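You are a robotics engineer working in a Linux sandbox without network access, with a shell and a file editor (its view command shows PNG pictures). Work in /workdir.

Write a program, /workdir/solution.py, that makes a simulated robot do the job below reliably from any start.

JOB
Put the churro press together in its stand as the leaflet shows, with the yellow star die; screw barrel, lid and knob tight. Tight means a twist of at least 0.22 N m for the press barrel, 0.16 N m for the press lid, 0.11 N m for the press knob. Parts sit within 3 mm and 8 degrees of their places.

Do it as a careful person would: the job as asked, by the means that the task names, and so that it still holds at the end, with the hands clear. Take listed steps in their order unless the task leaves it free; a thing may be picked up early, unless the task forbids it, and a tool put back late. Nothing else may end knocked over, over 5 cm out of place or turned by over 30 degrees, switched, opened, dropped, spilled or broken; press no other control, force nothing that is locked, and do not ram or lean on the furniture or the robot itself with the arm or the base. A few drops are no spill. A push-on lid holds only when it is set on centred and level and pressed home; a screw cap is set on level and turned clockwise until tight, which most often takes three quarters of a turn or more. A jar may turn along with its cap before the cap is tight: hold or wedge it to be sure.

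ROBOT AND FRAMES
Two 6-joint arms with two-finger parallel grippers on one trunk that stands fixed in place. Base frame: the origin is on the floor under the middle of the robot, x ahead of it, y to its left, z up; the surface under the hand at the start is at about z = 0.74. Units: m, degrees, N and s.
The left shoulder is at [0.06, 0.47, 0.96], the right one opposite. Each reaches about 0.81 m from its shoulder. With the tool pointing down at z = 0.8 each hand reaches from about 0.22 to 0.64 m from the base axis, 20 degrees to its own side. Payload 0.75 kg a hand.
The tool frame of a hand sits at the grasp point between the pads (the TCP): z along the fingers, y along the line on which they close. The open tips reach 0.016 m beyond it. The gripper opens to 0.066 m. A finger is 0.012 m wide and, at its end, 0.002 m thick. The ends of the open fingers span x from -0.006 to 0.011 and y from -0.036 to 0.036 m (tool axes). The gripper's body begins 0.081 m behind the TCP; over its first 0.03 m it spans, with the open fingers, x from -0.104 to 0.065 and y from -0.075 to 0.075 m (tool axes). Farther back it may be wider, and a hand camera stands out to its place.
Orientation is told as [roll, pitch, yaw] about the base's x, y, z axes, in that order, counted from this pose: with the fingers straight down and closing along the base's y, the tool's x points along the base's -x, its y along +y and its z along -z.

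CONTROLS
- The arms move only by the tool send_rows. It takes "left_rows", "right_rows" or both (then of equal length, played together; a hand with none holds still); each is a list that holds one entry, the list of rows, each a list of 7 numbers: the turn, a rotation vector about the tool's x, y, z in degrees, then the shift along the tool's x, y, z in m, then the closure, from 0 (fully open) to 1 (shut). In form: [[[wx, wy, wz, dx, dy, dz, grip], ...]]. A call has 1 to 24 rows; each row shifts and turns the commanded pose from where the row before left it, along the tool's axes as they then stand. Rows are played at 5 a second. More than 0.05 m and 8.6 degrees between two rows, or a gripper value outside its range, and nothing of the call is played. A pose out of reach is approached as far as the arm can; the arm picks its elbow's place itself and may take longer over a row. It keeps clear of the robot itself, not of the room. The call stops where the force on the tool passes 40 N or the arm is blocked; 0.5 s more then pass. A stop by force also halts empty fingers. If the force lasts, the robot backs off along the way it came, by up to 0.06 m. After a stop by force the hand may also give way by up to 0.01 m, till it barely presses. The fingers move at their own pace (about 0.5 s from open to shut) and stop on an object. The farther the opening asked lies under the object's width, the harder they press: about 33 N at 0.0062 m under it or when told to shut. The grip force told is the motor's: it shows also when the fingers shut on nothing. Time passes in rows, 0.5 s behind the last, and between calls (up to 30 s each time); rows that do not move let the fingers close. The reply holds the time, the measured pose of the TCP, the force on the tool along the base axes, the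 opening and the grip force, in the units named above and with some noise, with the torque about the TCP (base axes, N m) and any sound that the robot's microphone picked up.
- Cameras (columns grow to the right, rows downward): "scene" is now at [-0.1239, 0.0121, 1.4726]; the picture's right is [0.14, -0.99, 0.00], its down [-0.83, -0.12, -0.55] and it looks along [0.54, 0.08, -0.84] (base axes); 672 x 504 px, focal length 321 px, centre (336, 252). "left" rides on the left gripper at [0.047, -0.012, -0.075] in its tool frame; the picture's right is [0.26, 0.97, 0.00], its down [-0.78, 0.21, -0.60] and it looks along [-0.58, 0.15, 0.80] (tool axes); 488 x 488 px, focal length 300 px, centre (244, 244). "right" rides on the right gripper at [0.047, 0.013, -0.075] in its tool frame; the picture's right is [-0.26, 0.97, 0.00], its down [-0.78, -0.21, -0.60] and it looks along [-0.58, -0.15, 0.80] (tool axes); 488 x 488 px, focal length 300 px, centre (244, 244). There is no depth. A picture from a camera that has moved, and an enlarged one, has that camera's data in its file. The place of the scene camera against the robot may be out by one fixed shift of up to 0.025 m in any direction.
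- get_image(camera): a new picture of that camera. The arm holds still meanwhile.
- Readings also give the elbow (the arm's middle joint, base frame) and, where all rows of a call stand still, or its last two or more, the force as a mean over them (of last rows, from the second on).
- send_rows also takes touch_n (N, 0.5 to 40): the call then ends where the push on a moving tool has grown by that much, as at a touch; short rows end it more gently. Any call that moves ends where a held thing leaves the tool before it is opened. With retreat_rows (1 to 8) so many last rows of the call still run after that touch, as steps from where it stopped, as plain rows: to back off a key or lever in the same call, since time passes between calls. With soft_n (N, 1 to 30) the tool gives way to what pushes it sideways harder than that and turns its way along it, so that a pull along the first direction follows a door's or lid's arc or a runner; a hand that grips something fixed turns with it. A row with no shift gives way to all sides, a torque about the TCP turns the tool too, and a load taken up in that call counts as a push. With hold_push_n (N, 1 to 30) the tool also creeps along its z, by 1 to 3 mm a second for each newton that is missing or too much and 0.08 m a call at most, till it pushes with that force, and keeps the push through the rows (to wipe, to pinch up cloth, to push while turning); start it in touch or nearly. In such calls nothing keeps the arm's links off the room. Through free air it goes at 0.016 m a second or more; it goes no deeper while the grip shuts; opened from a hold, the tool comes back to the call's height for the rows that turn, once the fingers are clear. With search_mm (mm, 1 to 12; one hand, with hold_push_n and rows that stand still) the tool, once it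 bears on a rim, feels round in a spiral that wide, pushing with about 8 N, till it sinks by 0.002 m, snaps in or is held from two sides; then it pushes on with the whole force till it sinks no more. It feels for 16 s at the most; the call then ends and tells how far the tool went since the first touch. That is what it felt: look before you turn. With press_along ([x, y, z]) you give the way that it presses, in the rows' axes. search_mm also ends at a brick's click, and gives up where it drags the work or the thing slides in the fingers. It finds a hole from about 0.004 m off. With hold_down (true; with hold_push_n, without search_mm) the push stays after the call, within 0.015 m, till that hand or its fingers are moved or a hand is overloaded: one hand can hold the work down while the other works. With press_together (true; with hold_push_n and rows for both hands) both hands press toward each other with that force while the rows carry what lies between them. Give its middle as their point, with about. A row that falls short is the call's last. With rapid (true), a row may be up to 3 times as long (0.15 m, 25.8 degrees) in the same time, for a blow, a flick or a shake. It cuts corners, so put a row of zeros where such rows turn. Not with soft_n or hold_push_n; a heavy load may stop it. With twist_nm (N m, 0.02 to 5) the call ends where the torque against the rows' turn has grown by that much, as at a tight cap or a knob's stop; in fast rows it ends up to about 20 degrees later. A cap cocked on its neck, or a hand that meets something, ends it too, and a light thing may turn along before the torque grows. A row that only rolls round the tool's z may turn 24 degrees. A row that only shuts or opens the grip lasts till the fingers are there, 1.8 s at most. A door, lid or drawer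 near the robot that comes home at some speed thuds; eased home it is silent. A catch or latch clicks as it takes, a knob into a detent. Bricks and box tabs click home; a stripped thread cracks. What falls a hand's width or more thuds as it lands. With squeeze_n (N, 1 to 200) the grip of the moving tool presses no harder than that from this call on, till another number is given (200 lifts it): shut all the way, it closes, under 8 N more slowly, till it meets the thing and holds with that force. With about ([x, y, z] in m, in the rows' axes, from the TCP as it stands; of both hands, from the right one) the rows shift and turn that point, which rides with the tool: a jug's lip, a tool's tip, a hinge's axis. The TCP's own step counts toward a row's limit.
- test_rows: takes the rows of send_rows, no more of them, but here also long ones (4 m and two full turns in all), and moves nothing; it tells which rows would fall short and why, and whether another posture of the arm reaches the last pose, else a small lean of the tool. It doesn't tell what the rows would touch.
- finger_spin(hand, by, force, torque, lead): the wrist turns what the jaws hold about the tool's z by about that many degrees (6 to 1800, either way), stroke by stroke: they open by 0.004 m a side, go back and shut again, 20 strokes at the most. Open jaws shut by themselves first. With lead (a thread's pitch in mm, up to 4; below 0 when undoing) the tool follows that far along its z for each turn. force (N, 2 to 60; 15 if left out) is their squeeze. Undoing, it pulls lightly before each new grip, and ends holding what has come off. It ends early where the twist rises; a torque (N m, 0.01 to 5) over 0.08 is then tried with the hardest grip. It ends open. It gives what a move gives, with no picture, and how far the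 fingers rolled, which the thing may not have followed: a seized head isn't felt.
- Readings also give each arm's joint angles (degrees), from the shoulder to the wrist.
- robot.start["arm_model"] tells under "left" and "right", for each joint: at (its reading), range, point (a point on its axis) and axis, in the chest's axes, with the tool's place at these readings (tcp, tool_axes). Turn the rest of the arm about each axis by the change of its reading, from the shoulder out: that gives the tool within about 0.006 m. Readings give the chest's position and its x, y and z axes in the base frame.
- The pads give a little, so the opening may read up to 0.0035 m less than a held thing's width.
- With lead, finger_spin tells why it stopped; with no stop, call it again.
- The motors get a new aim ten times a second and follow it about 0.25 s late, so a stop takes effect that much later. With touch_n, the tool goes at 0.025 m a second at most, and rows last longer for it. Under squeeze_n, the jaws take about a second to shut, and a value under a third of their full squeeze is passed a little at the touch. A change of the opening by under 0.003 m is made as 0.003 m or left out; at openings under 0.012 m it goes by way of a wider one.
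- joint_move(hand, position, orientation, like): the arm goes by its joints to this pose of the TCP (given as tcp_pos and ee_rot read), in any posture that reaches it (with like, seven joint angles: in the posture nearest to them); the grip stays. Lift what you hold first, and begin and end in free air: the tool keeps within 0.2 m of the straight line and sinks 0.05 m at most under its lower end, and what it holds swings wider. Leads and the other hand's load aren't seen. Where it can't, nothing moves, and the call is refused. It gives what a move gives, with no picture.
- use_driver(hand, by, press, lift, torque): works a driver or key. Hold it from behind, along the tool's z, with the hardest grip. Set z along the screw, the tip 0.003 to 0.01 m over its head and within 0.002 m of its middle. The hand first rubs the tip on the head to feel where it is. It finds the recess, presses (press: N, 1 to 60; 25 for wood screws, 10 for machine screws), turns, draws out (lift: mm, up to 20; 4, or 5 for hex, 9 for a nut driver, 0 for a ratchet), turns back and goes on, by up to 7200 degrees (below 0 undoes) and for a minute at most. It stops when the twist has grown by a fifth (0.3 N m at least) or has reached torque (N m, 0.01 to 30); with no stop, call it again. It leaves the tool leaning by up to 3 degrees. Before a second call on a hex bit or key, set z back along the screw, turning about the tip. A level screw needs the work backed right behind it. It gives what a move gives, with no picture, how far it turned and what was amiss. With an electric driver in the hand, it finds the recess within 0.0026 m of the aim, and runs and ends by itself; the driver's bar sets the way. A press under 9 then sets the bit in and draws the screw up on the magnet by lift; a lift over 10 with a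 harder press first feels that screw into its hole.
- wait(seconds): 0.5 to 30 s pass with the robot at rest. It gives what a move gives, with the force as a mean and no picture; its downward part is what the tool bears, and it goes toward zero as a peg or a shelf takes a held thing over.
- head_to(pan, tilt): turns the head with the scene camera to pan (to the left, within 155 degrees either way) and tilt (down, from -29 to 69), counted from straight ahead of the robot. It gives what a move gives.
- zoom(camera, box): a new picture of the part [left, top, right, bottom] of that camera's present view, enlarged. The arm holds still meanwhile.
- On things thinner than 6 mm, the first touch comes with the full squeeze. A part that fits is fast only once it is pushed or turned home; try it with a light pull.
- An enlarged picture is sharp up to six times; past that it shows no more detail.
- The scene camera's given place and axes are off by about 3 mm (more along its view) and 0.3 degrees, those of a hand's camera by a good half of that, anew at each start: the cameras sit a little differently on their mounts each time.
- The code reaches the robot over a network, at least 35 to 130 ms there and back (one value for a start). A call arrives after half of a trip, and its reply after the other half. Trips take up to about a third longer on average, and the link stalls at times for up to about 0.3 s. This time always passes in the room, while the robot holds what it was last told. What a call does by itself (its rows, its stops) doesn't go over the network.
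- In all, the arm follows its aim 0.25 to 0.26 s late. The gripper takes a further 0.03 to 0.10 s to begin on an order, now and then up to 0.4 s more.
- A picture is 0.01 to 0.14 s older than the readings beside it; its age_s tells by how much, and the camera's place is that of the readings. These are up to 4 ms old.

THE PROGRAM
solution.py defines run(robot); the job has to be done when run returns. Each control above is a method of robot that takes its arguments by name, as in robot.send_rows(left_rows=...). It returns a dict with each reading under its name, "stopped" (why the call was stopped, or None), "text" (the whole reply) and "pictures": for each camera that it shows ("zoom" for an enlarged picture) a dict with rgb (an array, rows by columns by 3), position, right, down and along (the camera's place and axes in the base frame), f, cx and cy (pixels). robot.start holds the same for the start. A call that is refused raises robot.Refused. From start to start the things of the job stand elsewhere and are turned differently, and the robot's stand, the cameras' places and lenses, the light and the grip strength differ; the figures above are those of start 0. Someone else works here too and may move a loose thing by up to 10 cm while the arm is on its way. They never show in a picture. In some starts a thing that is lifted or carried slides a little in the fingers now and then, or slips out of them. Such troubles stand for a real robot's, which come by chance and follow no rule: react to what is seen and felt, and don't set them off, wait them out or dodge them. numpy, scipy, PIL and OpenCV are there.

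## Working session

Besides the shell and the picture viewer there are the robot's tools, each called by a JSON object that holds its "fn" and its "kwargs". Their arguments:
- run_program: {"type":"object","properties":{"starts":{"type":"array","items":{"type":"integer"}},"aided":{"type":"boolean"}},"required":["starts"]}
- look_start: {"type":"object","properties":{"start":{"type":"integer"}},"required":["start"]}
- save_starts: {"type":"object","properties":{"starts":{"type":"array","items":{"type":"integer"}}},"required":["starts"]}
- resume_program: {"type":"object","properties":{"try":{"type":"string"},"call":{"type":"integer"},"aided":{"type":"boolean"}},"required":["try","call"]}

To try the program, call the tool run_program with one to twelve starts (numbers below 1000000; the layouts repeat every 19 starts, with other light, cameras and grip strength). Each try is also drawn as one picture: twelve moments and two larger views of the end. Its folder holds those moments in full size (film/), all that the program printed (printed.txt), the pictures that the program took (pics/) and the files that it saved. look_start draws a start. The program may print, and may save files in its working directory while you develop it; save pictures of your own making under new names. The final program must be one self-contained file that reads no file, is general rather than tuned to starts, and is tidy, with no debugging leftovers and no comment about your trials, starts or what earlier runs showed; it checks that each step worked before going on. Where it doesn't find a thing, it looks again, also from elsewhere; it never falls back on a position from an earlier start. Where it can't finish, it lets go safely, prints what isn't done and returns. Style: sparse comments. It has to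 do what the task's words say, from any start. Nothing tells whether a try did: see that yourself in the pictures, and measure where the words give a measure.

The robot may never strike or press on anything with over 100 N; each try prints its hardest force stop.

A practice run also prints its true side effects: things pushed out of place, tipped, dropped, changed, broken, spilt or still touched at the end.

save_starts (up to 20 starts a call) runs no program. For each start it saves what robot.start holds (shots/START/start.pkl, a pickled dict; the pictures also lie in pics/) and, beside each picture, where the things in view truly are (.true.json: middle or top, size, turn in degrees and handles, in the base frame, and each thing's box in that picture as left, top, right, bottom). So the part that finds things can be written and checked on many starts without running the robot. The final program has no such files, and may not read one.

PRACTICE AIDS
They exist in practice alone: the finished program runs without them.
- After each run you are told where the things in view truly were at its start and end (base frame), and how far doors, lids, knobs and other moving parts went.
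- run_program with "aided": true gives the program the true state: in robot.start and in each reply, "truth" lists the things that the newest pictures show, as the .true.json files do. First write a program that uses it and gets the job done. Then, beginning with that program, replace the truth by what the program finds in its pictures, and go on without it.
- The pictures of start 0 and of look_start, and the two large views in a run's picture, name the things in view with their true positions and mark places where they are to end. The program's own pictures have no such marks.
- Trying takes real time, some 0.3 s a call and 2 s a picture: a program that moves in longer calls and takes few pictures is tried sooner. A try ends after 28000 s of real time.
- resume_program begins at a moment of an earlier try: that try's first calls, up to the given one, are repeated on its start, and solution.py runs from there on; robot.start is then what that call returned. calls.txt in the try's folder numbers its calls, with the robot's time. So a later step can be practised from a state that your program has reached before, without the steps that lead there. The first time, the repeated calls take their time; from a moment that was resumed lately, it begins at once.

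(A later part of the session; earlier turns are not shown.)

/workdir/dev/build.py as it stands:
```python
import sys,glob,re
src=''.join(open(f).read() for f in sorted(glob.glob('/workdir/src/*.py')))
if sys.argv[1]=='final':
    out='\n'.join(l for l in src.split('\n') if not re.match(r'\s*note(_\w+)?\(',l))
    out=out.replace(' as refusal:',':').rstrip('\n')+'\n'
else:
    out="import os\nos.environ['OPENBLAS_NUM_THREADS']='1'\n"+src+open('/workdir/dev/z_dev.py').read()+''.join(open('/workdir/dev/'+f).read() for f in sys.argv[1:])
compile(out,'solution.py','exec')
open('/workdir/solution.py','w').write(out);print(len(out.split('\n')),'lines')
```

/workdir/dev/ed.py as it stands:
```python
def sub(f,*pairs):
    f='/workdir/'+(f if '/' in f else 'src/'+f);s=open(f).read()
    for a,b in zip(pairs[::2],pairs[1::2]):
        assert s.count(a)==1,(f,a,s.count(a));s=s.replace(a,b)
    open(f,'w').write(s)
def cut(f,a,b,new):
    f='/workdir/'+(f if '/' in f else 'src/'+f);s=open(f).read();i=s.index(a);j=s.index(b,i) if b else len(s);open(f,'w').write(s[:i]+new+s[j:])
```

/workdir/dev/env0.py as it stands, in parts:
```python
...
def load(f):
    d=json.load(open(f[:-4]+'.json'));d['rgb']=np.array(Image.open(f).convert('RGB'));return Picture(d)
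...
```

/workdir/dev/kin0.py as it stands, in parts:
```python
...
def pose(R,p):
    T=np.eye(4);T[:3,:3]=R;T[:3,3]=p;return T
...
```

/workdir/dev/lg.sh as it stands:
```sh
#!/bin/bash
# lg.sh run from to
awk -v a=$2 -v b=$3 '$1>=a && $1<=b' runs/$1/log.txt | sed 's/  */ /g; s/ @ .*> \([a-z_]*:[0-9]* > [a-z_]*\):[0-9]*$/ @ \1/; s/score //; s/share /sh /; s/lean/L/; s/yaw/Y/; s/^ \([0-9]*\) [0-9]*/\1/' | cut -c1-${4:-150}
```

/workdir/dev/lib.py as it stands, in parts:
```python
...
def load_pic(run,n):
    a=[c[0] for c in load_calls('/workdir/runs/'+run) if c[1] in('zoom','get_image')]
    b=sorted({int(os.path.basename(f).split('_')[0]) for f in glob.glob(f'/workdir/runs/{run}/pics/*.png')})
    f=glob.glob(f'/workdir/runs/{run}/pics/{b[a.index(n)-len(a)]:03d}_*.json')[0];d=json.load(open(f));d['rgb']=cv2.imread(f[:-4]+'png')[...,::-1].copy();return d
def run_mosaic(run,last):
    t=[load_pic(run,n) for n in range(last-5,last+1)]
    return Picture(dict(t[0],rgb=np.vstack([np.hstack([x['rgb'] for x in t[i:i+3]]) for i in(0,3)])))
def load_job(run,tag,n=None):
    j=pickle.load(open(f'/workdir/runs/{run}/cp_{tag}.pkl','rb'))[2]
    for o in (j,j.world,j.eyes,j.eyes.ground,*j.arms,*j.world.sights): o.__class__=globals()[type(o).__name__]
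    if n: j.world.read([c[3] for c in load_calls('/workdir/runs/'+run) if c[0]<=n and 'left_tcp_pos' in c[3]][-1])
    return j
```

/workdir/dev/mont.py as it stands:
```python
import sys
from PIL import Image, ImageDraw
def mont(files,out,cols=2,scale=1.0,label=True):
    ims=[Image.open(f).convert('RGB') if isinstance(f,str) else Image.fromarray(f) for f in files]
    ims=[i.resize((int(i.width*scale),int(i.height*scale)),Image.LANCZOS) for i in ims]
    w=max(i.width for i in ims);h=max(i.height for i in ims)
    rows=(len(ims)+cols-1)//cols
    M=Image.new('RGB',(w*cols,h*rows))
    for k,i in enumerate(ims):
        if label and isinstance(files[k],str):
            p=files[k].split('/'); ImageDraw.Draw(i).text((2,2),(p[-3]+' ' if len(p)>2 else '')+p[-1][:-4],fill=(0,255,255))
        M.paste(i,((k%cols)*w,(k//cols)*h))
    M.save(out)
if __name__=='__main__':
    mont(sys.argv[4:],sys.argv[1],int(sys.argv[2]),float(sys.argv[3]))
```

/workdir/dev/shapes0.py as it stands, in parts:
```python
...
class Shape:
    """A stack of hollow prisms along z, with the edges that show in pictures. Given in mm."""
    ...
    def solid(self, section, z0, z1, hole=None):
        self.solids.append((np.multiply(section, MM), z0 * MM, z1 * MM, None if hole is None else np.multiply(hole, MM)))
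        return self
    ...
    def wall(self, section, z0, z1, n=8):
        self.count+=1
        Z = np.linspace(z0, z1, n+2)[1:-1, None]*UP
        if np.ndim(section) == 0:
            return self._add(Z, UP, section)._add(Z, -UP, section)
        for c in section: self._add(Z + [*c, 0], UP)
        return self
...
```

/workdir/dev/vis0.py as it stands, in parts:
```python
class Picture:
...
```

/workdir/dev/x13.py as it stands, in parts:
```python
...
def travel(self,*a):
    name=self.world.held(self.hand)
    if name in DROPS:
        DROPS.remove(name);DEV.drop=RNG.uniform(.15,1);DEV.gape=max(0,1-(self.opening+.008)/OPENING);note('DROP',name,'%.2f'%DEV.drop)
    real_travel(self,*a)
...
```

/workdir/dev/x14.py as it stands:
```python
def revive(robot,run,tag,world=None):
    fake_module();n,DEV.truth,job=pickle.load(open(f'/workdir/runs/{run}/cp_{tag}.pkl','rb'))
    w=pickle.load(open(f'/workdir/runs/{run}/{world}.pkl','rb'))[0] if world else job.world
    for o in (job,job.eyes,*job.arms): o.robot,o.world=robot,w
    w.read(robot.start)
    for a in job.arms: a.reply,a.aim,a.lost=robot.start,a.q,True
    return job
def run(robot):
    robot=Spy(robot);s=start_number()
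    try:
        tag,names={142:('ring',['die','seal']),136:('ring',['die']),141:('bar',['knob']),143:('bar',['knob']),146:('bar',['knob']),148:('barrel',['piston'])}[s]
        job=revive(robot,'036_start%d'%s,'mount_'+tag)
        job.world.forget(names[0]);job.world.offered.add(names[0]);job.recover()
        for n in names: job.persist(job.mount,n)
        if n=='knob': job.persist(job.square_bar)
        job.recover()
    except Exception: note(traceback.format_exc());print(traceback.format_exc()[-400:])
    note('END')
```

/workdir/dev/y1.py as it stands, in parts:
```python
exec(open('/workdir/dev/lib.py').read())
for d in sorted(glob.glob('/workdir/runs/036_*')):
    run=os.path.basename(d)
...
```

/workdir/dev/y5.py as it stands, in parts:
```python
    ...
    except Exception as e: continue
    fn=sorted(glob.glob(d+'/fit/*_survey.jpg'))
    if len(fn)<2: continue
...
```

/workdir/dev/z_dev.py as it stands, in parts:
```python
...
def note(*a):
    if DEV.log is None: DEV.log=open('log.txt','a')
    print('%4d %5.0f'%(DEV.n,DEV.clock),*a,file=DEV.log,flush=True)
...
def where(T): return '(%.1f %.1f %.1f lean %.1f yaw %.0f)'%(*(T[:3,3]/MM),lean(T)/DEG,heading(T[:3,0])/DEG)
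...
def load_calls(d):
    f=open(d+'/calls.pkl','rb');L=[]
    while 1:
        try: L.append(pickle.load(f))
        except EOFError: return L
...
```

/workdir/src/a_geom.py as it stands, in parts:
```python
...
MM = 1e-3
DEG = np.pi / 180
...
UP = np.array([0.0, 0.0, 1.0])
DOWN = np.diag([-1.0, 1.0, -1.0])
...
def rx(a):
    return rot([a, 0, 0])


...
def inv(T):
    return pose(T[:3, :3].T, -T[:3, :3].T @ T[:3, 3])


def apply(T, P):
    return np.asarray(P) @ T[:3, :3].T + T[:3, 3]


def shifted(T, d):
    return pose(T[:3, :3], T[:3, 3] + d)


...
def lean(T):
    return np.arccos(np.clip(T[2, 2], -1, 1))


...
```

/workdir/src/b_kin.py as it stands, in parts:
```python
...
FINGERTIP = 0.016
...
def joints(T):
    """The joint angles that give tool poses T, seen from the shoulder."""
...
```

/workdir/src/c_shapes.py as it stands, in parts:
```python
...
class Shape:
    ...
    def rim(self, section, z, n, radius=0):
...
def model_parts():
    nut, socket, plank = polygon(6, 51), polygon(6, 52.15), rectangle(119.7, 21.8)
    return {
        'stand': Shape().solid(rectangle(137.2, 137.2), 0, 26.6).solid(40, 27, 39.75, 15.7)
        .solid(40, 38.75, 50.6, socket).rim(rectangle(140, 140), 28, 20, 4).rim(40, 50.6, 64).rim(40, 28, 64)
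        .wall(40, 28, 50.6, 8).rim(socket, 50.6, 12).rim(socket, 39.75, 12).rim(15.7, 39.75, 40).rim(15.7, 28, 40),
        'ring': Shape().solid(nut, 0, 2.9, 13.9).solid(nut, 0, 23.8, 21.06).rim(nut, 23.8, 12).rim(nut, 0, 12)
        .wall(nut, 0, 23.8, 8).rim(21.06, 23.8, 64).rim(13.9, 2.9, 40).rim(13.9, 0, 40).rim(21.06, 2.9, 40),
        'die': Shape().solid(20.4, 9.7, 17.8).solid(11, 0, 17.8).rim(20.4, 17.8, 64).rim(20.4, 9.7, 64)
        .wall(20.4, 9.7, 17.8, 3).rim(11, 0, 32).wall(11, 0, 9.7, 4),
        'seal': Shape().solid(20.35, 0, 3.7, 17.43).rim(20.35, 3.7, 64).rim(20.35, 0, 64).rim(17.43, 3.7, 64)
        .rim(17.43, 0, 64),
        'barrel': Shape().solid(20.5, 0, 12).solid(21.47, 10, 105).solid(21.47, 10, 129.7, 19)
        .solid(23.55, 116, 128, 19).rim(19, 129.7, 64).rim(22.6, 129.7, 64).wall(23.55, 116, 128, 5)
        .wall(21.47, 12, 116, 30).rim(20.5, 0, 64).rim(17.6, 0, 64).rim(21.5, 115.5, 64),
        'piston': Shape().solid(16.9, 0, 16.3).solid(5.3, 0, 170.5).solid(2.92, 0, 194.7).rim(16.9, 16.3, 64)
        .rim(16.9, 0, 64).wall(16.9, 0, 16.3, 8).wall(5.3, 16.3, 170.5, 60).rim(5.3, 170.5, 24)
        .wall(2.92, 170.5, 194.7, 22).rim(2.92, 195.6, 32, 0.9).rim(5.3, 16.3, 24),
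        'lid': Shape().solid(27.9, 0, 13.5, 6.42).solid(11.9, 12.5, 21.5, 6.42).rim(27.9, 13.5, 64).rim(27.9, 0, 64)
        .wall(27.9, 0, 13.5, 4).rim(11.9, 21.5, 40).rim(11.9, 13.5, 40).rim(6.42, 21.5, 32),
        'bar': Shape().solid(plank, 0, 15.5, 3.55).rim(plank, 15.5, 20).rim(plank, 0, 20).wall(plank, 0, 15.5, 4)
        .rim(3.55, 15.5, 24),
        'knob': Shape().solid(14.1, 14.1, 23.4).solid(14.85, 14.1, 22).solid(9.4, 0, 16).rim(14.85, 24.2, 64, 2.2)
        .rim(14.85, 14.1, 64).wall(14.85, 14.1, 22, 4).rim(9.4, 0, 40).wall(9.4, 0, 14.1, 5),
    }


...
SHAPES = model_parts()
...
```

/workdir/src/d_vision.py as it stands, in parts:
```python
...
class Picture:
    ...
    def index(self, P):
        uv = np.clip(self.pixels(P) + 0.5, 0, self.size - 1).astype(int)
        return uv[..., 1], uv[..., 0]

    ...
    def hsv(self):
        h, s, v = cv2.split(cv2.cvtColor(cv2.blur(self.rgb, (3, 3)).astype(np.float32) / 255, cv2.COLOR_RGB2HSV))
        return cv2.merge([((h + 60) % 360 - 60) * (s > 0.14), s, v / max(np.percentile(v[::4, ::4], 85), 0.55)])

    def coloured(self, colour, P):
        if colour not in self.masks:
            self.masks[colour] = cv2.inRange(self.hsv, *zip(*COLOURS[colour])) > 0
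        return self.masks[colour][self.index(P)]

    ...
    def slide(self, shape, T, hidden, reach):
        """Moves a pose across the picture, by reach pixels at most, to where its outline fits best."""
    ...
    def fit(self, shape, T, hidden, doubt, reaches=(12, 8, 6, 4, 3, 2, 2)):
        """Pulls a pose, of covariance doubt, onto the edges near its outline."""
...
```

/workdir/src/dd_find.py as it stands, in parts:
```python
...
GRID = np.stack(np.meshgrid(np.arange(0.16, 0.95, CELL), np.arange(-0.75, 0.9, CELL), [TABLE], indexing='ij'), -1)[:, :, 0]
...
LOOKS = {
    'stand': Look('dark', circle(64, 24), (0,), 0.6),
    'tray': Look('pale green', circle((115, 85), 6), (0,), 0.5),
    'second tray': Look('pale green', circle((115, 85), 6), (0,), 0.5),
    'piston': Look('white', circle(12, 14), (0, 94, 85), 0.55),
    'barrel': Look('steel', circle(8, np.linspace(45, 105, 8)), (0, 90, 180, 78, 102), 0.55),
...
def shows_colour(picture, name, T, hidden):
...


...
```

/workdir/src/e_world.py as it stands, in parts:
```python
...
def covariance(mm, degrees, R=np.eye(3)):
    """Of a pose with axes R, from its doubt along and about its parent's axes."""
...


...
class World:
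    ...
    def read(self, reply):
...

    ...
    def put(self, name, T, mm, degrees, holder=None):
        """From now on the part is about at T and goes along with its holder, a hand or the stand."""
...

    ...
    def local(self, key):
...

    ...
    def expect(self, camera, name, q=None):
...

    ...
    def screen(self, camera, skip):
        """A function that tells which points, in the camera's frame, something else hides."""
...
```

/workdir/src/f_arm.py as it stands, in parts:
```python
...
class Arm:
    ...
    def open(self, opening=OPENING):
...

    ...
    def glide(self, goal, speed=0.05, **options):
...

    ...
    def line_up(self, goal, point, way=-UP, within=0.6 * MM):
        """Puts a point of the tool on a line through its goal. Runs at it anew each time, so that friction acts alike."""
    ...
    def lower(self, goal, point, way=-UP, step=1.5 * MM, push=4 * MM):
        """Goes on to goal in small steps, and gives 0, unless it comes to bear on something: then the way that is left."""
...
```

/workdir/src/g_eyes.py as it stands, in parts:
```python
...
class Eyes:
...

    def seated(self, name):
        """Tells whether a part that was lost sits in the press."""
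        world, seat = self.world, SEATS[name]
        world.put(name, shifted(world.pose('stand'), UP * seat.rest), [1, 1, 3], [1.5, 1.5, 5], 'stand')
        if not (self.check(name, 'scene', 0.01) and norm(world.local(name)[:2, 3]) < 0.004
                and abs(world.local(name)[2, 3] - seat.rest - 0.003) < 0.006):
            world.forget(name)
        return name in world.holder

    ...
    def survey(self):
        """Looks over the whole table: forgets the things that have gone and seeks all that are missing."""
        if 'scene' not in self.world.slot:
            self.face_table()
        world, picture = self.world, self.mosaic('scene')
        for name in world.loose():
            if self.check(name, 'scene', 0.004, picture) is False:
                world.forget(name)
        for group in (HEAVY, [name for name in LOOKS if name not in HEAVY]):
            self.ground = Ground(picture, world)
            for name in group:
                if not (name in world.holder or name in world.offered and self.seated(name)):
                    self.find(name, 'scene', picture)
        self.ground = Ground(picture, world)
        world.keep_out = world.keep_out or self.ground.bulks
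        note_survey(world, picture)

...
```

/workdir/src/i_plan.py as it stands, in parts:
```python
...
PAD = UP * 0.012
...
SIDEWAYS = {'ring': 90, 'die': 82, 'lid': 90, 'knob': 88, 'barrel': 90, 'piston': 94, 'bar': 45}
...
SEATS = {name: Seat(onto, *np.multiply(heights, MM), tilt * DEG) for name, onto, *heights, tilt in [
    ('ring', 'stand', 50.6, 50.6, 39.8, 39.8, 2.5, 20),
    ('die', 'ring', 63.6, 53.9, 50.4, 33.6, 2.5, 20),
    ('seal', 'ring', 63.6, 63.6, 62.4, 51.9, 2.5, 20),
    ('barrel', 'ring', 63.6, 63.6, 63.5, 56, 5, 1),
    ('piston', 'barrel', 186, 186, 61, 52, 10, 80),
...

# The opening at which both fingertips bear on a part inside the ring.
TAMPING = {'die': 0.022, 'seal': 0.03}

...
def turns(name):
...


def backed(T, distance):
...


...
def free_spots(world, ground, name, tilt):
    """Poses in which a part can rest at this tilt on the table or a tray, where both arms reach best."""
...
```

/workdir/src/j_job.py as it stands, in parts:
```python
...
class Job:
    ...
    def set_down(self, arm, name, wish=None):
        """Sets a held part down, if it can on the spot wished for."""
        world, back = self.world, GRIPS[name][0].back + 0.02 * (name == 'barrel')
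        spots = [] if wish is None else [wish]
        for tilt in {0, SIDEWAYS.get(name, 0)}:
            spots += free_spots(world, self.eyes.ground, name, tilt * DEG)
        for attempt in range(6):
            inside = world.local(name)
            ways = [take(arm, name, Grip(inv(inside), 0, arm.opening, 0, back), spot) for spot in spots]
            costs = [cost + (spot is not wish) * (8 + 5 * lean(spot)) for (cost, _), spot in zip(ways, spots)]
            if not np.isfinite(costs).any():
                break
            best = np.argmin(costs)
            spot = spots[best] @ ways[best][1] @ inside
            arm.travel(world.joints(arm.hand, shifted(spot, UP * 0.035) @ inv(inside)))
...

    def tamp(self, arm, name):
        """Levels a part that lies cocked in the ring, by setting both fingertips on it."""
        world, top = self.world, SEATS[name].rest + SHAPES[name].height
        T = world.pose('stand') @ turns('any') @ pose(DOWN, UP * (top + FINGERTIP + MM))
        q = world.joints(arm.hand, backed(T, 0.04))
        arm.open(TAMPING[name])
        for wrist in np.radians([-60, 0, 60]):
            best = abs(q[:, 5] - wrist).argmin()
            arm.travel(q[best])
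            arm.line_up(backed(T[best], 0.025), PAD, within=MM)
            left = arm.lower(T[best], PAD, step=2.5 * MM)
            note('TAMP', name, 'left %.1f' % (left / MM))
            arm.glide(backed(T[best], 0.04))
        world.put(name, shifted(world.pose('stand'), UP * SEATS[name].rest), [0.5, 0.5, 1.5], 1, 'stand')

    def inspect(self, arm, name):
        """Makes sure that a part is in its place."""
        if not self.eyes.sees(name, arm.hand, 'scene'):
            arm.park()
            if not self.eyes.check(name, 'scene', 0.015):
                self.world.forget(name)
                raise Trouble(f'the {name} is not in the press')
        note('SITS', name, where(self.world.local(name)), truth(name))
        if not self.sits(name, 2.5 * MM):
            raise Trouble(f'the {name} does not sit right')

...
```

{"fn": "resume_program", "kwargs": {"try": "036_start142", "call": 215, "aided": true}}

```text
start 142: the program ran to its end; ended at 829 s after 372 calls; force stops 0; side effects: none; picture: runs/037_start142/film.png
truly, at the start (base frame, m): press stand middle [0.411, 0.098, 0.765], turned 86.0 degrees; nozzle ring middle [0.472, 0.307, 0.758], turned -13.0 degrees; star die middle [0.372, 0.345, 0.756], turned 134.0 degrees; sealing ring middle [0.483, 0.38, 0.756], turned -90.0 degrees; press piston middle [0.363, -0.307, 0.838], turned 71.0 degrees; handle bar middle [0.386, -0.118, 0.754], turned -87.0 degrees; press barrel middle [0.453, -0.061, 0.768], turned -114.0 degrees; press lid middle [0.476, -0.17, 0.757], turned -132.0 degrees; press knob middle [0.445, -0.292, 0.753], turned 40.0 degrees; flat die middle [0.393, 0.25, 0.758], turned -90.0 degrees; barrel tray middle [0.438, -0.15, 0.749], turned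 -90.0 degrees; nozzle tray middle [0.438, 0.33, 0.749], turned -90.0 degrees; round die middle [0.393, 0.41, 0.758], turned -90.0 degrees
truly, at the end (base frame, m): press stand middle [0.323, 0.133, 0.765], turned 88.0 degrees; nozzle ring middle [0.323, 0.134, 0.792], turned -92.0 degrees; star die middle [0.324, 0.138, 0.792], turned 148.0 degrees; sealing ring middle [0.483, 0.381, 0.756], turned -91.0 degrees; press piston middle [0.363, -0.307, 0.838], turned 71.0 degrees; handle bar middle [0.386, -0.118, 0.754], turned -87.0 degrees; press barrel middle [0.453, -0.061, 0.768], turned -114.0 degrees; press lid middle [0.476, -0.17, 0.757], turned -132.0 degrees; press knob middle [0.445, -0.292, 0.753], turned 40.0 degrees; round die middle [0.394, 0.412, 0.758], turned -91.0 degrees; nozzle tray middle [0.438, 0.332, 0.749], turned -91.0 degrees; flat die middle [0.392, 0.252, 0.758], turned -90.0 degrees
Trying again: the die does not sit right.
Trying again: the die does not sit right.
Trying again: the die does not sit right.
Trying again: the die does not sit right.
Trying again: the die does not sit right.
Trying again: the die does not sit right.
Trying again: the die does not sit right.
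Traceback (most recent call last):
  File "solution.py", line 2121, in run
    for n in names: job.persist(job.mount,n)
                    ~~~~~~~~~~~^^^^^^^^^^^^^
  File "solution.py", line 2003, in persist
    raise Trouble(trouble) from None
<run_path>.Trouble: the die does not sit right
```

{"fn": "resume_program", "kwargs": {"try": "036_start136", "call": 185, "aided": true}}

```text
start 136: the program ran to its end; ended at 438 s after 73 calls; force stops 0; side effects: churro star is still touched; picture: runs/038_start136/film.png
truly, at the start (base frame, m): press stand middle [0.329, -0.011, 0.765], turned -3.0 degrees; nozzle ring middle [0.452, 0.164, 0.758], turned 47.0 degrees; star die middle [0.343, 0.23, 0.758], turned -90.0 degrees; sealing ring middle [0.433, 0.28, 0.756], turned -90.0 degrees; press piston middle [0.424, -0.428, 0.838], turned -12.0 degrees; handle bar middle [0.338, -0.21, 0.754], turned -90.0 degrees; press barrel middle [0.444, -0.146, 0.811], turned -69.0 degrees; press lid middle [0.292, -0.417, 0.751], turned 98.0 degrees; press knob middle [0.479, -0.425, 0.753], turned -166.0 degrees; barrel tray middle [0.388, -0.25, 0.749], turned -90.0 degrees; flat die middle [0.343, 0.15, 0.758], turned -90.0 degrees; nozzle tray middle [0.388, 0.23, 0.749], turned -90.0 degrees; round die middle [0.343, 0.31, 0.758], turned -90.0 degrees; churro press leaflet middle [0.687, -0.044, 0.873], turned -93.0 degrees
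truly, at the end (base frame, m): press stand middle [0.284, -0.051, 0.765], turned -4.0 degrees; nozzle ring middle [0.285, -0.051, 0.792], turned -124.0 degrees; star die middle [0.434, -0.032, 0.782], turned 119.0 degrees; sealing ring middle [0.432, 0.28, 0.756], turned -90.0 degrees; press piston middle [0.424, -0.428, 0.838], turned -12.0 degrees; handle bar middle [0.337, -0.215, 0.754], turned -89.0 degrees; press barrel middle [0.442, -0.15, 0.811], turned -69.0 degrees; press lid middle [0.292, -0.417, 0.751], turned 98.0 degrees; press knob middle [0.479, -0.425, 0.753], turned -166.0 degrees; flat die middle [0.341, 0.15, 0.758], turned -89.0 degrees; barrel tray middle [0.388, -0.255, 0.749], turned -89.0 degrees; churro press leaflet middle [0.687, -0.044, 0.873], turned -93.0 degrees; nozzle tray middle [0.386, 0.231, 0.749], turned -90.0 degrees; round die middle [0.342, 0.31, 0.758], turned -90.0 degrees
Trying again: the die is out of reach.
Trying again: the die is not where it was.
Trying again: the die is out of reach.
Trying again: there is no room to set the die down.
Trying again: there is no room to set the die down.
Trying again: there is no room to set the die down.
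Trying again: there is no room to set the die down.
Traceback (most recent call last):
  File "solution.py", line 2121, in run
    for n in names: job.persist(job.mount,n)
                    ~~~~~~~~~~~^^^^^^^^^^^^^
  File "solution.py", line 2003, in persist
    raise Trouble(trouble) from None
<run_path>.Trouble: there is no room to set the die down
```

```bash
cd /workdir && dev/lg.sh 037_start142 0 62 130 | grep -v "see [a-z ]*tray\|green\|white\|holder\|see barrel\|see lid\|see knob\|see seal\|see piston\|see bar\|line up" | head -60; echo; dev/lg.sh 038_start136 0 100 130 | grep -E " die |TROUBLE|travel" | grep -v "green\|white\|holder" | head -40
```

```text
3 regained [0. 0.92 0.35 0. 0. 0. ]
4 travel left [ 5. -22. 109. -0. 93. 5.] miss [-0.08 -0.14 0.17 -0.02 -0.23 -0.08]
10 see stand scene 0.89 sh 0.65 chi 0.0 [-0.06 -0.02 0.12 -0.00 0.03 -0.02] (319.5 130.6 740.1 L 0.0 Y 88)
11 variants 0.63 -> 0.81 sh 0.41
11 see die scene 0.81 sh 0.41 chi 120.7 [ 3.50 5.86 9.75 16.89 -9.95 -0.37] (323.1 136.5 783.3 L 19.6 Y 89)
11 FIND die scene 0.90 (326.5 141.8 782.7 L 42.5 Y -14) TRUE@11 [0.326, 0.138, 0.792] y153 t44
13 travel left [-53. 24. 99. 3. 57. -67.] miss [0.03 0.33 0.02 0.13 0.17 0.08]
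16 lower [ 0.32 0.03 -21.89 -0.38 -0.35 -0.36] pushed 0.0 [2.9, -4.8, 6.5]
17 lower [ 0.29 -0.09 -19.38 -0.39 -0.34 -0.38] pushed 0.0 [1.2, -4.4, 5.6]
18 lower [ 0.13 0.14 -17.98 -0.20 -0.29 -0.39] pushed 0.7 [2.3, -3.7, 7.5]
19 lower [-0.22 0.77 -17.18 -0.01 -0.23 -0.39] pushed 2.1 [1.9, -3.9, 9.1]
20 lower [-0.46 1.60 -16.38 0.18 -0.18 -0.50] pushed 3.6 [-1.0, -1.9, 11.5]
21 lower [-0.93 2.41 -15.77 0.34 -0.03 -0.50] pushed 5.3 [0.5, -4.0, 13.0]
21 TAMP die left 15.8
23 travel left [-53. 24. 99. 3. 56. -7.] miss [-0.01 0.11 0.05 0.1 -0.17 0.64]
26 lower [ 0.38 -0.56 -21.85 -0.04 0.05 0.11] pushed 0.0 [2.0, -4.2, 6.0]
27 lower [ 0.35 -0.67 -20.04 -0.05 0.06 0.10] pushed 0.2 [1.5, -4.9, 6.6]
28 lower [ 0.23 -0.66 -19.94 0.02 0.13 0.09] pushed 2.5 [-3.9, 3.5, 10.1]
29 lower [-0.20 -0.26 -19.83 0.09 0.20 0.09] pushed 4.9 [-4.9, 2.7, 15.6]
29 TAMP die left 19.8
31 travel left [-53. 24. 99. 3. 57. 52.] miss [ 0.01 0.1 -0.22 0.15 0.14 -0.19]
34 lower [ 0.28 -0.72 -22.26 0.05 0.01 0.15] pushed 0.0 [2.0, -2.5, 5.7]
35 lower [-0.05 -0.24 -19.45 0.04 0.02 0.24] pushed 0.0 [2.2, -1.9, 5.4]
36 lower [-0.19 -0.33 -17.15 0.13 0.00 0.22] pushed 0.0 [2.4, -4.3, 6.4]
37 lower [-0.36 0.07 -16.14 0.28 0.17 0.21] pushed 1.2 [1.2, -3.7, 8.2]
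38 lower [-0.68 0.59 -15.54 0.38 0.15 0.21] pushed 2.9 [0.4, -1.8, 9.1]
39 lower [-0.98 1.60 -14.53 0.64 0.39 0.19] pushed 4.1 [1.7, -5.9, 10.7]
40 lower [-1.27 2.92 -13.42 0.89 0.53 0.27] pushed 5.1 [2.2, -5.8, 12.7]
40 TAMP die left 13.4
43 variants 0.20 -> 0.57 sh 0.70
43 see die left 0.20 sh 0.40 chi 1.7 [ 0.45 0.64 0.41 -0.49 0.14 -0.00] (320.0 131.2 774.0 L 0.5 Y 88)
43 hidden die scene
44 travel left [ 5. -22. 108. -0. 94. 5.] miss [ 0.01 0.14 -0.11 -0.01 -0.13 -0.09]
45 see die scene 0.75 sh 0.36 chi 42.7 [ 5.69 1.88 3.74 1.24 -0.85 -0.01] (325.3 132.5 777.3 L 1.5 Y 88)
45 SITS die (0.4 -1.2 40.5 L 2.2 Y 0) TRUE@45 [0.325, 0.139, 0.793] y154 t43
45 TROUBLE the die does not sit right @ mount:1950 > inspect:1844
53 see stand scene 0.96 sh 0.60 chi 0.0 [-0.10 -0.02 0.11 0.01 0.02 -0.01] (319.5 130.6 740.1 L 0.0 Y 88)
54 see die scene 0.79 sh 0.67 chi 36.1 [ 0.60 0.53 4.53 1.28 -5.19 0.01] (321.4 131.5 784.9 L 3.2 Y 88)
56 travel left [-53. 24. 99. 3. 57. -67.] miss [ 0.04 0.23 -0.08 0.29 0.41 0.02]
59 lower [ 0.25 -0.56 -21.76 -0.38 -0.34 -0.37] pushed 0.0 [3.2, -4.2, 6.1]
60 lower [ 0.02 -0.77 -19.56 -0.39 -0.34 -0.38] pushed 0.0 [1.9, -4.0, 6.1]
61 lower [-0.14 -0.25 -17.86 -0.20 -0.28 -0.39] pushed 0.3 [1.2, -2.1, 8.1]
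62 lower [-0.50 0.76 -17.14 -0.03 -0.13 -0.39] pushed 1.9 [2.5, -2.9, 9.2]

7 travel left [ 5. -22. 109. 0. 93. 5.] miss [ 0.03 0.06 0.49 0.09 -0.65 0.13]
9 travel right [ -5. -22. 109. 0. 94. -5.] miss [ 0.01 -0. 0.02 0.08 0.19 -0.18]
16 see die scene 0.82 sh 0.31 chi 18.0 [-2.54 0.34 -0.67 -1.61 -6.17 -0.04] (275.1 -53.9 773.0 L 6.4 Y 176)
16 FIND die scene 0.94 (376.4 15.1 731.8 L 1.2 Y -0) TRUE@160 [0.343, 0.23, 0.758] y-90 t0
17 PLAN die right tilt 15 cost 2.6 (direct 2.6, first 0.5 last 0.4) 0
19 travel right [58. 44. 73. -1. 47. 14.] miss [ 0.04 0.06 0.08 -0.04 -0.12 -0.03]
20 see die right 0.90 sh 0.88 chi 5.3 [ 1.56 -0.29 -2.59 -0.02 -1.01 -0.00] (378.0 14.9 729.2 L 0.2 Y -0)
21 see die right 0.69 sh 0.95 chi 0.2 [ 0.70 0.33 -0.17 -1.83 3.48 0.02] (378.8 15.4 757.6 L 176.1 Y -0)
21 TROUBLE the die is out of reach @ fetch:1688 > pick
24 travel right [ -5. -22. 108. -0. 94. -5.] miss [-0. 0.22 -0.12 -0. -0.1 -0.1 ]
30 see die scene 0.76 sh 0.92 chi 0.5 [ 0.05 0.17 -0.40 0.22 -0.31 -0.00] (378.9 15.6 757.2 L 176.4 Y -0)
31 PLAN die left tilt 135 cost 31.7 (direct inf, first 5.1 last 0.4) (394.5 -58.7 758.5 L 82.0 Y 0)
33 travel left [-38. 45. 90. -61. 49. 111.] miss [-0.09 0.22 0.01 0.03 -0.15 -0.14]
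34 see die left 0.13 sh 1.00 chi 1743.0 [ 5.24 -2.26 12.28 -0.49 -1.73 0.08] (384.2 13.4 769.6 L 177.2 Y 0)
34 TROUBLE the die is not where it was @ pick:1624 > hover
37 travel left [ 5. -22. 108. 0. 94. 5.] miss [ 0.26 0.44 -0.38 0.03 0.23 0.26]
44 see die scene 0.86 sh 0.33 chi 17.5 [-3.00 0.48 0.07 -0.64 -6.09 0.04] (274.6 -53.6 773.7 L 6.1 Y 176)
44 FIND die scene 0.97 (426.9 -36.5 732.4 L 1.1 Y 0) TRUE@44 [0.436, -0.033, 0.749] y119 t180
45 PLAN die right tilt 0 cost 2.3 (direct 2.3, first 0.6 last 0.4) 0
47 travel right [49. 55. 49. 3. 74. 3.] miss [-0.08 0.17 0.26 0.07 -0.25 -0.22]
48 see die right 0.91 sh 1.00 chi 1.5 [ 2.50 -0.07 -3.01 -0.05 -0.78 -0.01] (429.4 -36.6 729.3 L 0.4 Y -0)
49 see die right 0.77 sh 1.00 chi 0.6 [ 0.24 -0.96 -2.03 5.38 -0.07 0.01] (429.7 -37.6 755.8 L 174.6 Y 0)
49 TROUBLE the die is out of reach @ fetch:1688 > pick
52 travel right [ -5. -22. 108. -0. 94. -5.] miss [-0. 0.22 -0.08 -0.23 0.24 0.08]
58 see die scene 0.77 sh 1.00 chi 5.6 [ 0.40 0.33 0.57 -2.12 0.17 0.01] (430.0 -37.3 756.4 L 176.8 Y 0)
59 PLAN die left tilt 135 cost 20.9 (direct inf, first 3.8 last 0.4) (440.0 56.8 758.5 L 82.0 Y 0)
61 travel left [-44. 48. 79. -49. 35. -97.] miss [ 0.01 -0.08 0.21 0.09 0.03 0.15]
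62 see die left 0.71 sh 1.00 chi 34.9 [-0.35 0.79 0.17 -4.43 0.49 0.03] (429.2 -36.8 757.0 L 179.5 Y 0)
62 PICK die (429.2 -37.0 757.3 L 178.5 Y 0) TRUE@62 [0.436, -0.033, 0.749] y119 t180
71 CLOSED die 39.4 19.7 [-0.33 0.61 0.15 -0.03 0.08 0.13]
73 see die left 0.72 sh 0.84 chi 89.7 [ 0.53 1.28 -1.38 -8.60 0.96 0.05] (428.4 -34.4 788.4 L 173.2 Y -0)
73 in hand die 39.4 (-4.5 -0.5 -4.9 L 143.6 Y -89) TRUE@73 [0.434, -0.032, 0.782] y119 t180
73 TROUBLE there is no room to set the die down @ fetch:1693 > set_down
73 TROUBLE there is no room to set the die down @ unload:1978 > set_down
73 TROUBLE there is no room to set the die down @ unload:1978 > set_down
73 TROUBLE there is no room to set the die down @ unload:1978 > set_down
73 TROUBLE there is no room to set the die down @ unload:1978 > set_down
```

```bash
cd /workdir && python3 dev/mont.py v/a.png 3 0.8 runs/038_start136/fit/0016_scene_die.jpg runs/038_start136/fit/0021_right_die.jpg runs/038_start136/fit/0049_right_die.jpg runs/038_start136/fit/0062_left_die.jpg runs/038_start136/fit/0073_left_die.jpg runs/037_start142/fit/0043_left_die.jpg
```

```text
(no output)
```

View /workdir/v/a.png

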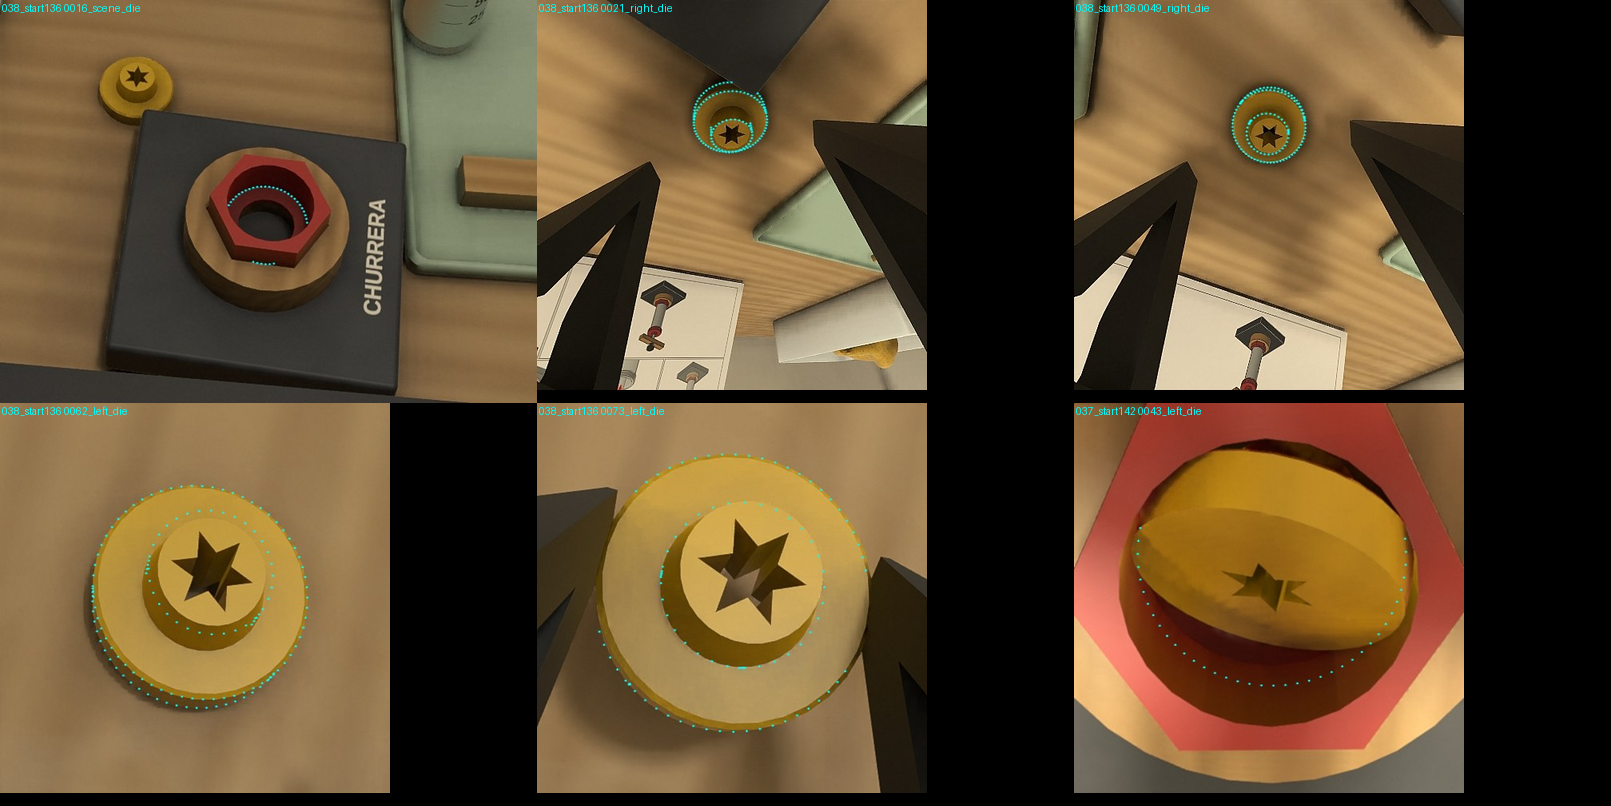

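```bash
cd /workdir && export OPENBLAS_NUM_THREADS=1 && cat > dev/y6.py <<'E'
exec(open('/workdir/dev/lib.py').read())
run='038_start136'
j=load_job('036_start136','mount_ring');w=j.world;calls=load_calls('/workdir/runs/'+run)
views=[]
for n,cam,p in[(62,'left',[429.2,-37,757.8]),(73,'left',[428.4,-34.4,789.5]),(49,'right',[429.2,-37,757.8])]:
    w.read([c[3] for c in calls if c[0]<=n and 'left_tcp_pos' in c[3]][-1])
    views.append((Picture(load_pic(run,n)),inv(w.pose(cam))@pose(rx(np.pi),np.array(p)*MM),w.screen(cam,['die']),w.pose(cam)))
for tip,root,z in[(11,11,9.7),(10,10,9.7),(9.5,9.5,9.7),(9.5,10,9.7),(9.75,9.75,9.7),(9.25,10.5,9.7),(9.5,10.5,9.7),(9.75,10.5,9.7),(9.5,11,9.7),(9.75,10.75,9.7)]:
    s=Shape().solid(20.4,z,17.8).solid(tip,0,17.8).rim(20.4,17.8,64).rim(20.4,z,64).wall(20.4,z,17.8,3).rim(tip,0,32).rim(root,z,32)
    out=[]
    for P,T,h,C in views:
        f=P.fit(s,P.slide(s,T,h,30),h,covariance(2,1));out.append('%.2f %s'%(f.score,where(C@f.T)[12:27]))
    print(tip,root,z,out)
E
python3 dev/y6.py
```

```text
11 11 9.7 ['0.72  756.9 lean 179', '0.62  789.7 lean 179', '0.73  756.8 lean 179']
10 10 9.7 ['0.66  756.9 lean 179', '0.61  789.7 lean 179', '0.75  756.7 lean 179']
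9.5 9.5 9.7 ['0.80  757.0 lean 179', '0.82  789.9 lean 179', '0.82  756.9 lean 179']
9.5 10 9.7 ['0.80  757.0 lean 179', '0.81  789.9 lean 179', '0.81  757.0 lean 179']
9.75 9.75 9.7 ['0.71  756.9 lean 179', '0.70  789.7 lean 179', '0.82  756.8 lean 179']
9.25 10.5 9.7 ['0.72  756.8 lean 179', '0.68  789.7 lean 179', '0.80  757.0 lean 179']
9.5 10.5 9.7 ['0.79  757.0 lean 179', '0.81  789.9 lean 179', '0.81  757.0 lean 179']
9.75 10.5 9.7 ['0.71  756.8 lean 179', '0.70  789.7 lean 179', '0.82  756.8 lean 179']
9.5 11 9.7 ['0.84  757.0 lean 179', '0.78  789.9 lean 179', '0.89  757.0 lean 179']
9.75 10.75 9.7 ['0.70  756.8 lean 179', '0.69  789.7 lean 179', '0.82  756.8 lean 179']
```

```bash
cd /workdir && export OPENBLAS_NUM_THREADS=1 && cat > dev/e1.py <<'E'
exec(open('/workdir/dev/ed.py').read())
sub('c_shapes.py',".solid(11, 0, 17.8).rim(20.4, 17.8, 64)",".solid(9.5, 0, 17.8).rim(20.4, 17.8, 64)",".rim(11, 0, 32).wall(11, 0, 9.7, 4),",".rim(9.5, 0, 32).rim(11, 9.7, 24),")
sub('g_eyes.py',"def seated(self, name):","def seated(self, name, picture):",
"""                and abs(world.local(name)[2, 3] - seat.rest - 0.003) < 0.006):
""","""                and abs(world.local(name)[2, 3] - seat.rest - 0.003) < 0.006
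                and shows_colour(picture, name, world.expect('scene', name)[0], world.screen('scene', [name]))):
""","self.seated(name))","self.seated(name, picture))")
sub('j_job.py',"""        for tilt in {0, SIDEWAYS.get(name, 0)}:
            spots += free_spots(world, self.eyes.ground, name, tilt * DEG)
""","""        for tilt in {0, SIDEWAYS.get(name, 0) * DEG, lean(world.pose(name))}:
            spots += free_spots(world, self.eyes.ground, name, tilt)
""")
cut('j_job.py',"    def tamp(","    def inspect(",'''    def tamp(self, arm, name):
        """Levels a part that lies cocked in the ring, by spreading the fingertips on it."""
        world, top = self.world, SEATS[name].rest + SHAPES[name].height
        T = world.pose('stand') @ turns('any') @ pose(DOWN, UP * (top + FINGERTIP + MM))
        q = world.joints(arm.hand, backed(T, 0.04))
        for wrist in np.radians([-60, 0, 60]):
            best = abs(q[:, 5] - wrist).argmin()
            arm.travel(q[best])
            arm.line_up(backed(T[best], 0.025), PAD, within=MM)
            for opening in TAMPING[name]:
                arm.open(opening * MM)
                left = arm.lower(T[best], PAD, step=2 * MM, push=MM)
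                note('TAMP', name, opening, 'left %.1f' % (left / MM), arm.opening)
            arm.glide(backed(T[best], 0.04))
        world.put(name, shifted(world.pose('stand'), UP * SEATS[name].rest), [0.5, 0.5, 1.5], 1, 'stand')

''')
sub('i_plan.py',"""# The opening at which both fingertips bear on a part inside the ring.
TAMPING = {'die': 0.022, 'seal': 0.03}""","""# The openings, in mm, at which the fingertips are set on a part inside the ring.
TAMPING = {'die': (10, 19, 28), 'seal': (30,)}""")
E
python3 dev/e1.py; python3 dev/build.py x14.py; cat > dev/y7.py <<'E'
exec(open('/workdir/dev/lib.py').read())
for d in sorted(glob.glob('/workdir/runs/036_*')):
    run=os.path.basename(d);out=[]
    ns=[int(f.split('/')[-1][:4]) for f in sorted(glob.glob(d+'/fit/*_survey.jpg'))]
    for tag,names in[('ring',['ring','die']),('die',['die','seal']),('seal',['seal']),('barrel',['barrel']),('lid',['lid']),('bar',['bar','knob']),('knob',['knob'])]:
        if not os.path.exists(f'{d}/cp_mount_{tag}.pkl'): continue
        n0=pickle.load(open(f'{d}/cp_mount_{tag}.pkl','rb'))[0];n=[k for k in ns if k>n0][0]
        w=load_job(run,'mount_'+tag,n).world;P=run_mosaic(run,n)
        for name in names:
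            if name!=tag: w.put(name,shifted(w.pose('stand'),UP*SEATS[name].rest),1,1,'stand')
            Q=apply(w.expect('scene',name)[0],LOOKS[name].points);Q=Q[~w.screen('scene',[name])(Q)]
            out.append('%s%s %d/%d'%('' if name==tag else 'no-',name,P.coloured(LOOKS[name].colour,Q).sum(),len(Q)))
    print(run,*out)
E
timeout 550 python3 dev/y7.py
```

```text
2128 lines
036_start133 ring 8/8 no-die 0/5 die 5/6 no-seal 0/5 seal 4/4 barrel 7/8 lid 7/7 bar 8/8 no-knob 0/8 knob 7/8
036_start135 ring 8/8 no-die 0/6 die 5/6 no-seal 0/4 seal 4/4 barrel 8/8 lid 7/7 bar 8/8 no-knob 0/8 knob 7/8
036_start136 ring 8/8 no-die 0/6 die 5/5 no-seal 0/4 seal 4/5 barrel 5/8
036_start137 ring 8/8 no-die 0/6 die 4/6 no-seal 0/4 seal 4/5 barrel 6/8 lid 7/7 bar 8/8 no-knob 0/8 knob 7/8
036_start139 ring 8/8 no-die 0/6 die 5/6 no-seal 0/4 seal 4/5 barrel 8/8 lid 8/8 bar 8/8 no-knob 0/8 knob 7/8
036_start140 ring 8/8 no-die 0/5 die 5/6 no-seal 0/4 seal 5/5 barrel 6/8 lid 7/7 bar 8/8 no-knob 0/8 knob 7/8
036_start141 ring 8/8 no-die 0/5 die 6/6 no-seal 0/5 seal 4/5 barrel 8/8 lid 8/8 bar 8/8 no-knob 0/8 knob 7/8
036_start142 ring 8/8 no-die 0/5
036_start143 ring 8/8 no-die 0/5 die 4/5 no-seal 0/4 seal 4/4 barrel 2/8 lid 8/8 bar 8/8 no-knob 1/8
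036_start144 ring 8/8 no-die 0/6 die 5/6 no-seal 0/5 seal 4/5 barrel 8/8 lid 8/8
036_start146 ring 8/8 no-die 0/5 die 5/5 no-seal 0/5 seal 4/5 barrel 1/8 lid 7/7 bar 8/8 no-knob 0/8
036_start148 ring 8/8 no-die 0/5 die 5/6 no-seal 0/5 seal 4/4 barrel 6/8
```

{"fn": "resume_program", "kwargs": {"try": "036_start142", "call": 215, "aided": true}}

```text
start 142: the program ran to its end; ended at 809 s after 377 calls; force stops 0; side effects: none; picture: runs/039_start142/film.png
truly, at the start (base frame, m): press stand middle [0.411, 0.098, 0.765], turned 86.0 degrees; nozzle ring middle [0.472, 0.307, 0.758], turned -13.0 degrees; star die middle [0.372, 0.345, 0.756], turned 134.0 degrees; sealing ring middle [0.483, 0.38, 0.756], turned -90.0 degrees; press piston middle [0.363, -0.307, 0.838], turned 71.0 degrees; handle bar middle [0.386, -0.118, 0.754], turned -87.0 degrees; press barrel middle [0.453, -0.061, 0.768], turned -114.0 degrees; press lid middle [0.476, -0.17, 0.757], turned -132.0 degrees; press knob middle [0.445, -0.292, 0.753], turned 40.0 degrees; flat die middle [0.393, 0.25, 0.758], turned -90.0 degrees; barrel tray middle [0.438, -0.15, 0.749], turned -90.0 degrees; nozzle tray middle [0.438, 0.33, 0.749], turned -90.0 degrees; round die middle [0.393, 0.41, 0.758], turned -90.0 degrees
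truly, at the end (base frame, m): press stand middle [0.323, 0.133, 0.765], turned 88.0 degrees; nozzle ring middle [0.324, 0.133, 0.792], turned -92.0 degrees; star die middle [0.324, 0.133, 0.783], turned 147.0 degrees; sealing ring middle [0.324, 0.134, 0.794], turned -149.0 degrees; press piston middle [0.363, -0.307, 0.838], turned 71.0 degrees; handle bar middle [0.386, -0.118, 0.754], turned -87.0 degrees; press barrel middle [0.453, -0.061, 0.768], turned -114.0 degrees; press lid middle [0.476, -0.17, 0.757], turned -132.0 degrees; press knob middle [0.445, -0.292, 0.753], turned 40.0 degrees; round die middle [0.394, 0.412, 0.758], turned -91.0 degrees; nozzle tray middle [0.438, 0.332, 0.749], turned -91.0 degrees; flat die middle [0.392, 0.252, 0.758], turned -90.0 degrees
Trying again: the die does not sit right.
Trying again: the die does not sit right.
Trying again: the die does not sit right.
Trying again: the die does not sit right.
```

```bash
cd /workdir && export OPENBLAS_NUM_THREADS=1 && dev/lg.sh 039_start142 0 400 130 | grep -E "TAMP|SITS" | sed 's/TAMP die//; s/ left/:/; s/ 0\.0[0-9]*$//' | tr '\n' ';' | sed 's/SITS/\nSITS/g'; cat > dev/y8.py <<'E'
exec(open('/workdir/dev/lib.py').read())
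for d in sorted(glob.glob('/workdir/runs/036_*')):
    run=os.path.basename(d);out=[]
    ns=[int(f.split('/')[-1][:4]) for f in sorted(glob.glob(d+'/fit/*_survey.jpg'))]
    for tag in('seal','barrel'):
        if not os.path.exists(f'{d}/cp_mount_{tag}.pkl'): continue
        n0=pickle.load(open(f'{d}/cp_mount_{tag}.pkl','rb'))[0];n=[k for k in ns if k>n0][0]
        w=load_job(run,'mount_'+tag,n).world;P=run_mosaic(run,n)
        Q=apply(w.expect('scene','barrel')[0],LOOKS['barrel'].points);h=P.hsv[P.index(Q)]
        out.append('L%.0f %s s%.2f'%(lean(w.pose('barrel'))/DEG,np.median(h,0),np.sort(h[:,1])[5]))
    Q=apply(inv(w.pose('scene')),GRID);print(run,*out,'wood',np.median(P.hsv[P.index(Q)][P.coloured('wood',Q)&(abs(GRID[...,1])<.45)],0))
E
echo; timeout 550 python3 dev/y8.py
```

```text
27  10: 12.6;30  19: 12.1;32  28: 12.2;42  10: 15.7;44  19: 15.6;48  28: 15.0;60  10: 14.1;63  19: 12.9;65  28: 12.6;70 
SITS die (0.3 -1.3 40.6 L 2.2 Y 0) TRUE@70 [0.325, 0.138, 0.793] y154 t36;89  10: 11.7;92  19: 11.8;94  28: 11.7;107  10: 11.9;109  19: 12.0;111  28: 11.9;123  10: 13.0;127  19: 10.8;130  28: 9.3;135 
SITS die (0.3 -1.2 40.6 L 2.1 Y 0) TRUE@135 [0.325, 0.138, 0.792] y157 t32;156  10: 11.0;158  19: 11.4;161  28: 11.6;173  10: 13.1;175  19: 12.6;177  28: 12.7;189  10: 12.4;192  19: 11.4;194  28: 10.2;199 
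SITS die (0.3 -1.2 40.4 L 2.1 Y 0) TRUE@199 [0.325, 0.138, 0.792] y155 t32;213  10: 21.0;219  19: 13.1;222  28: 13.4;234  10: 12.9;236  19: 12.4;239  28: 12.2;251  10: 12.3;253  19: 11.7;255  28: 10.9;260 
SITS die (0.3 -1.2 40.6 L 2.1 Y 0) TRUE@260 [0.325, 0.138, 0.792] y147 t30;282  10: 10.7;284  19: 11.2;286  28: 11.6;299  10: 13.0;302  19: 12.0;304  28: 12.3;318  10: 12.8;321  19: 11.6;324  28: 10.2;329 
SITS die (-0.6 -7.8 35.8 L 6.4 Y -0) TRUE@329 [0.325, 0.138, 0.792] y147 t30;374 
SITS seal (0.4 -0.4 52.0 L 0.2 Y -135) TRUE@374 [0.324, 0.134, 0.794] y-149 t0;
036_start133 L0 [49.12  0.32  0.67] s0.33 L0 [34.07  0.43  0.43] s0.44 wood [34.95  0.53  0.94]
036_start135 L0 [40.44  0.39  0.66] s0.40 L0 [32.4   0.34  0.42] s0.36 wood [34.57  0.51  0.92]
036_start136 L0 [38.43  0.37  0.63] s0.39 L0 [31.07  0.46  0.47] s0.48 wood [33.33  0.53  0.91]
036_start137 L0 [44.43  0.34  0.63] s0.36 L0 [31.43  0.46  0.41] s0.47 wood [33.33  0.56  0.93]
036_start139 L0 [49.02  0.28  0.63] s0.29 L0 [36.    0.3   0.31] s0.33 wood [37.58  0.46  0.92]
036_start140 L89 [19.02  0.09  1.1 ] s0.19 L0 [32.16  0.47  0.51] s0.48 wood [33.68  0.52  0.94]
036_start141 L0 [45.37  0.37  0.7 ] s0.41 L0 [35.    0.37  0.41] s0.41 wood [34.74  0.53  0.93]
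036_start142 wood [34.74  0.53  0.93]
036_start143 L89 [37.24  0.2   0.99] s0.21 L0 [34.38  0.5   0.61] s0.50 wood [33.91  0.54  0.94]
036_start144 L0 [42.36  0.31  0.7 ] s0.37 L2 [31.54  0.39  0.43] s0.41 wood [34.05  0.52  0.94]
036_start146 L0 [44.28  0.38  0.72] s0.41 L0 [33.12  0.52  0.69] s0.54 wood [34.62  0.54  0.94]
036_start148 L89 [34.67  0.23  0.96] s0.26 L0 [30.38  0.44  0.39] s0.47 wood [32.31  0.56  0.92]
```

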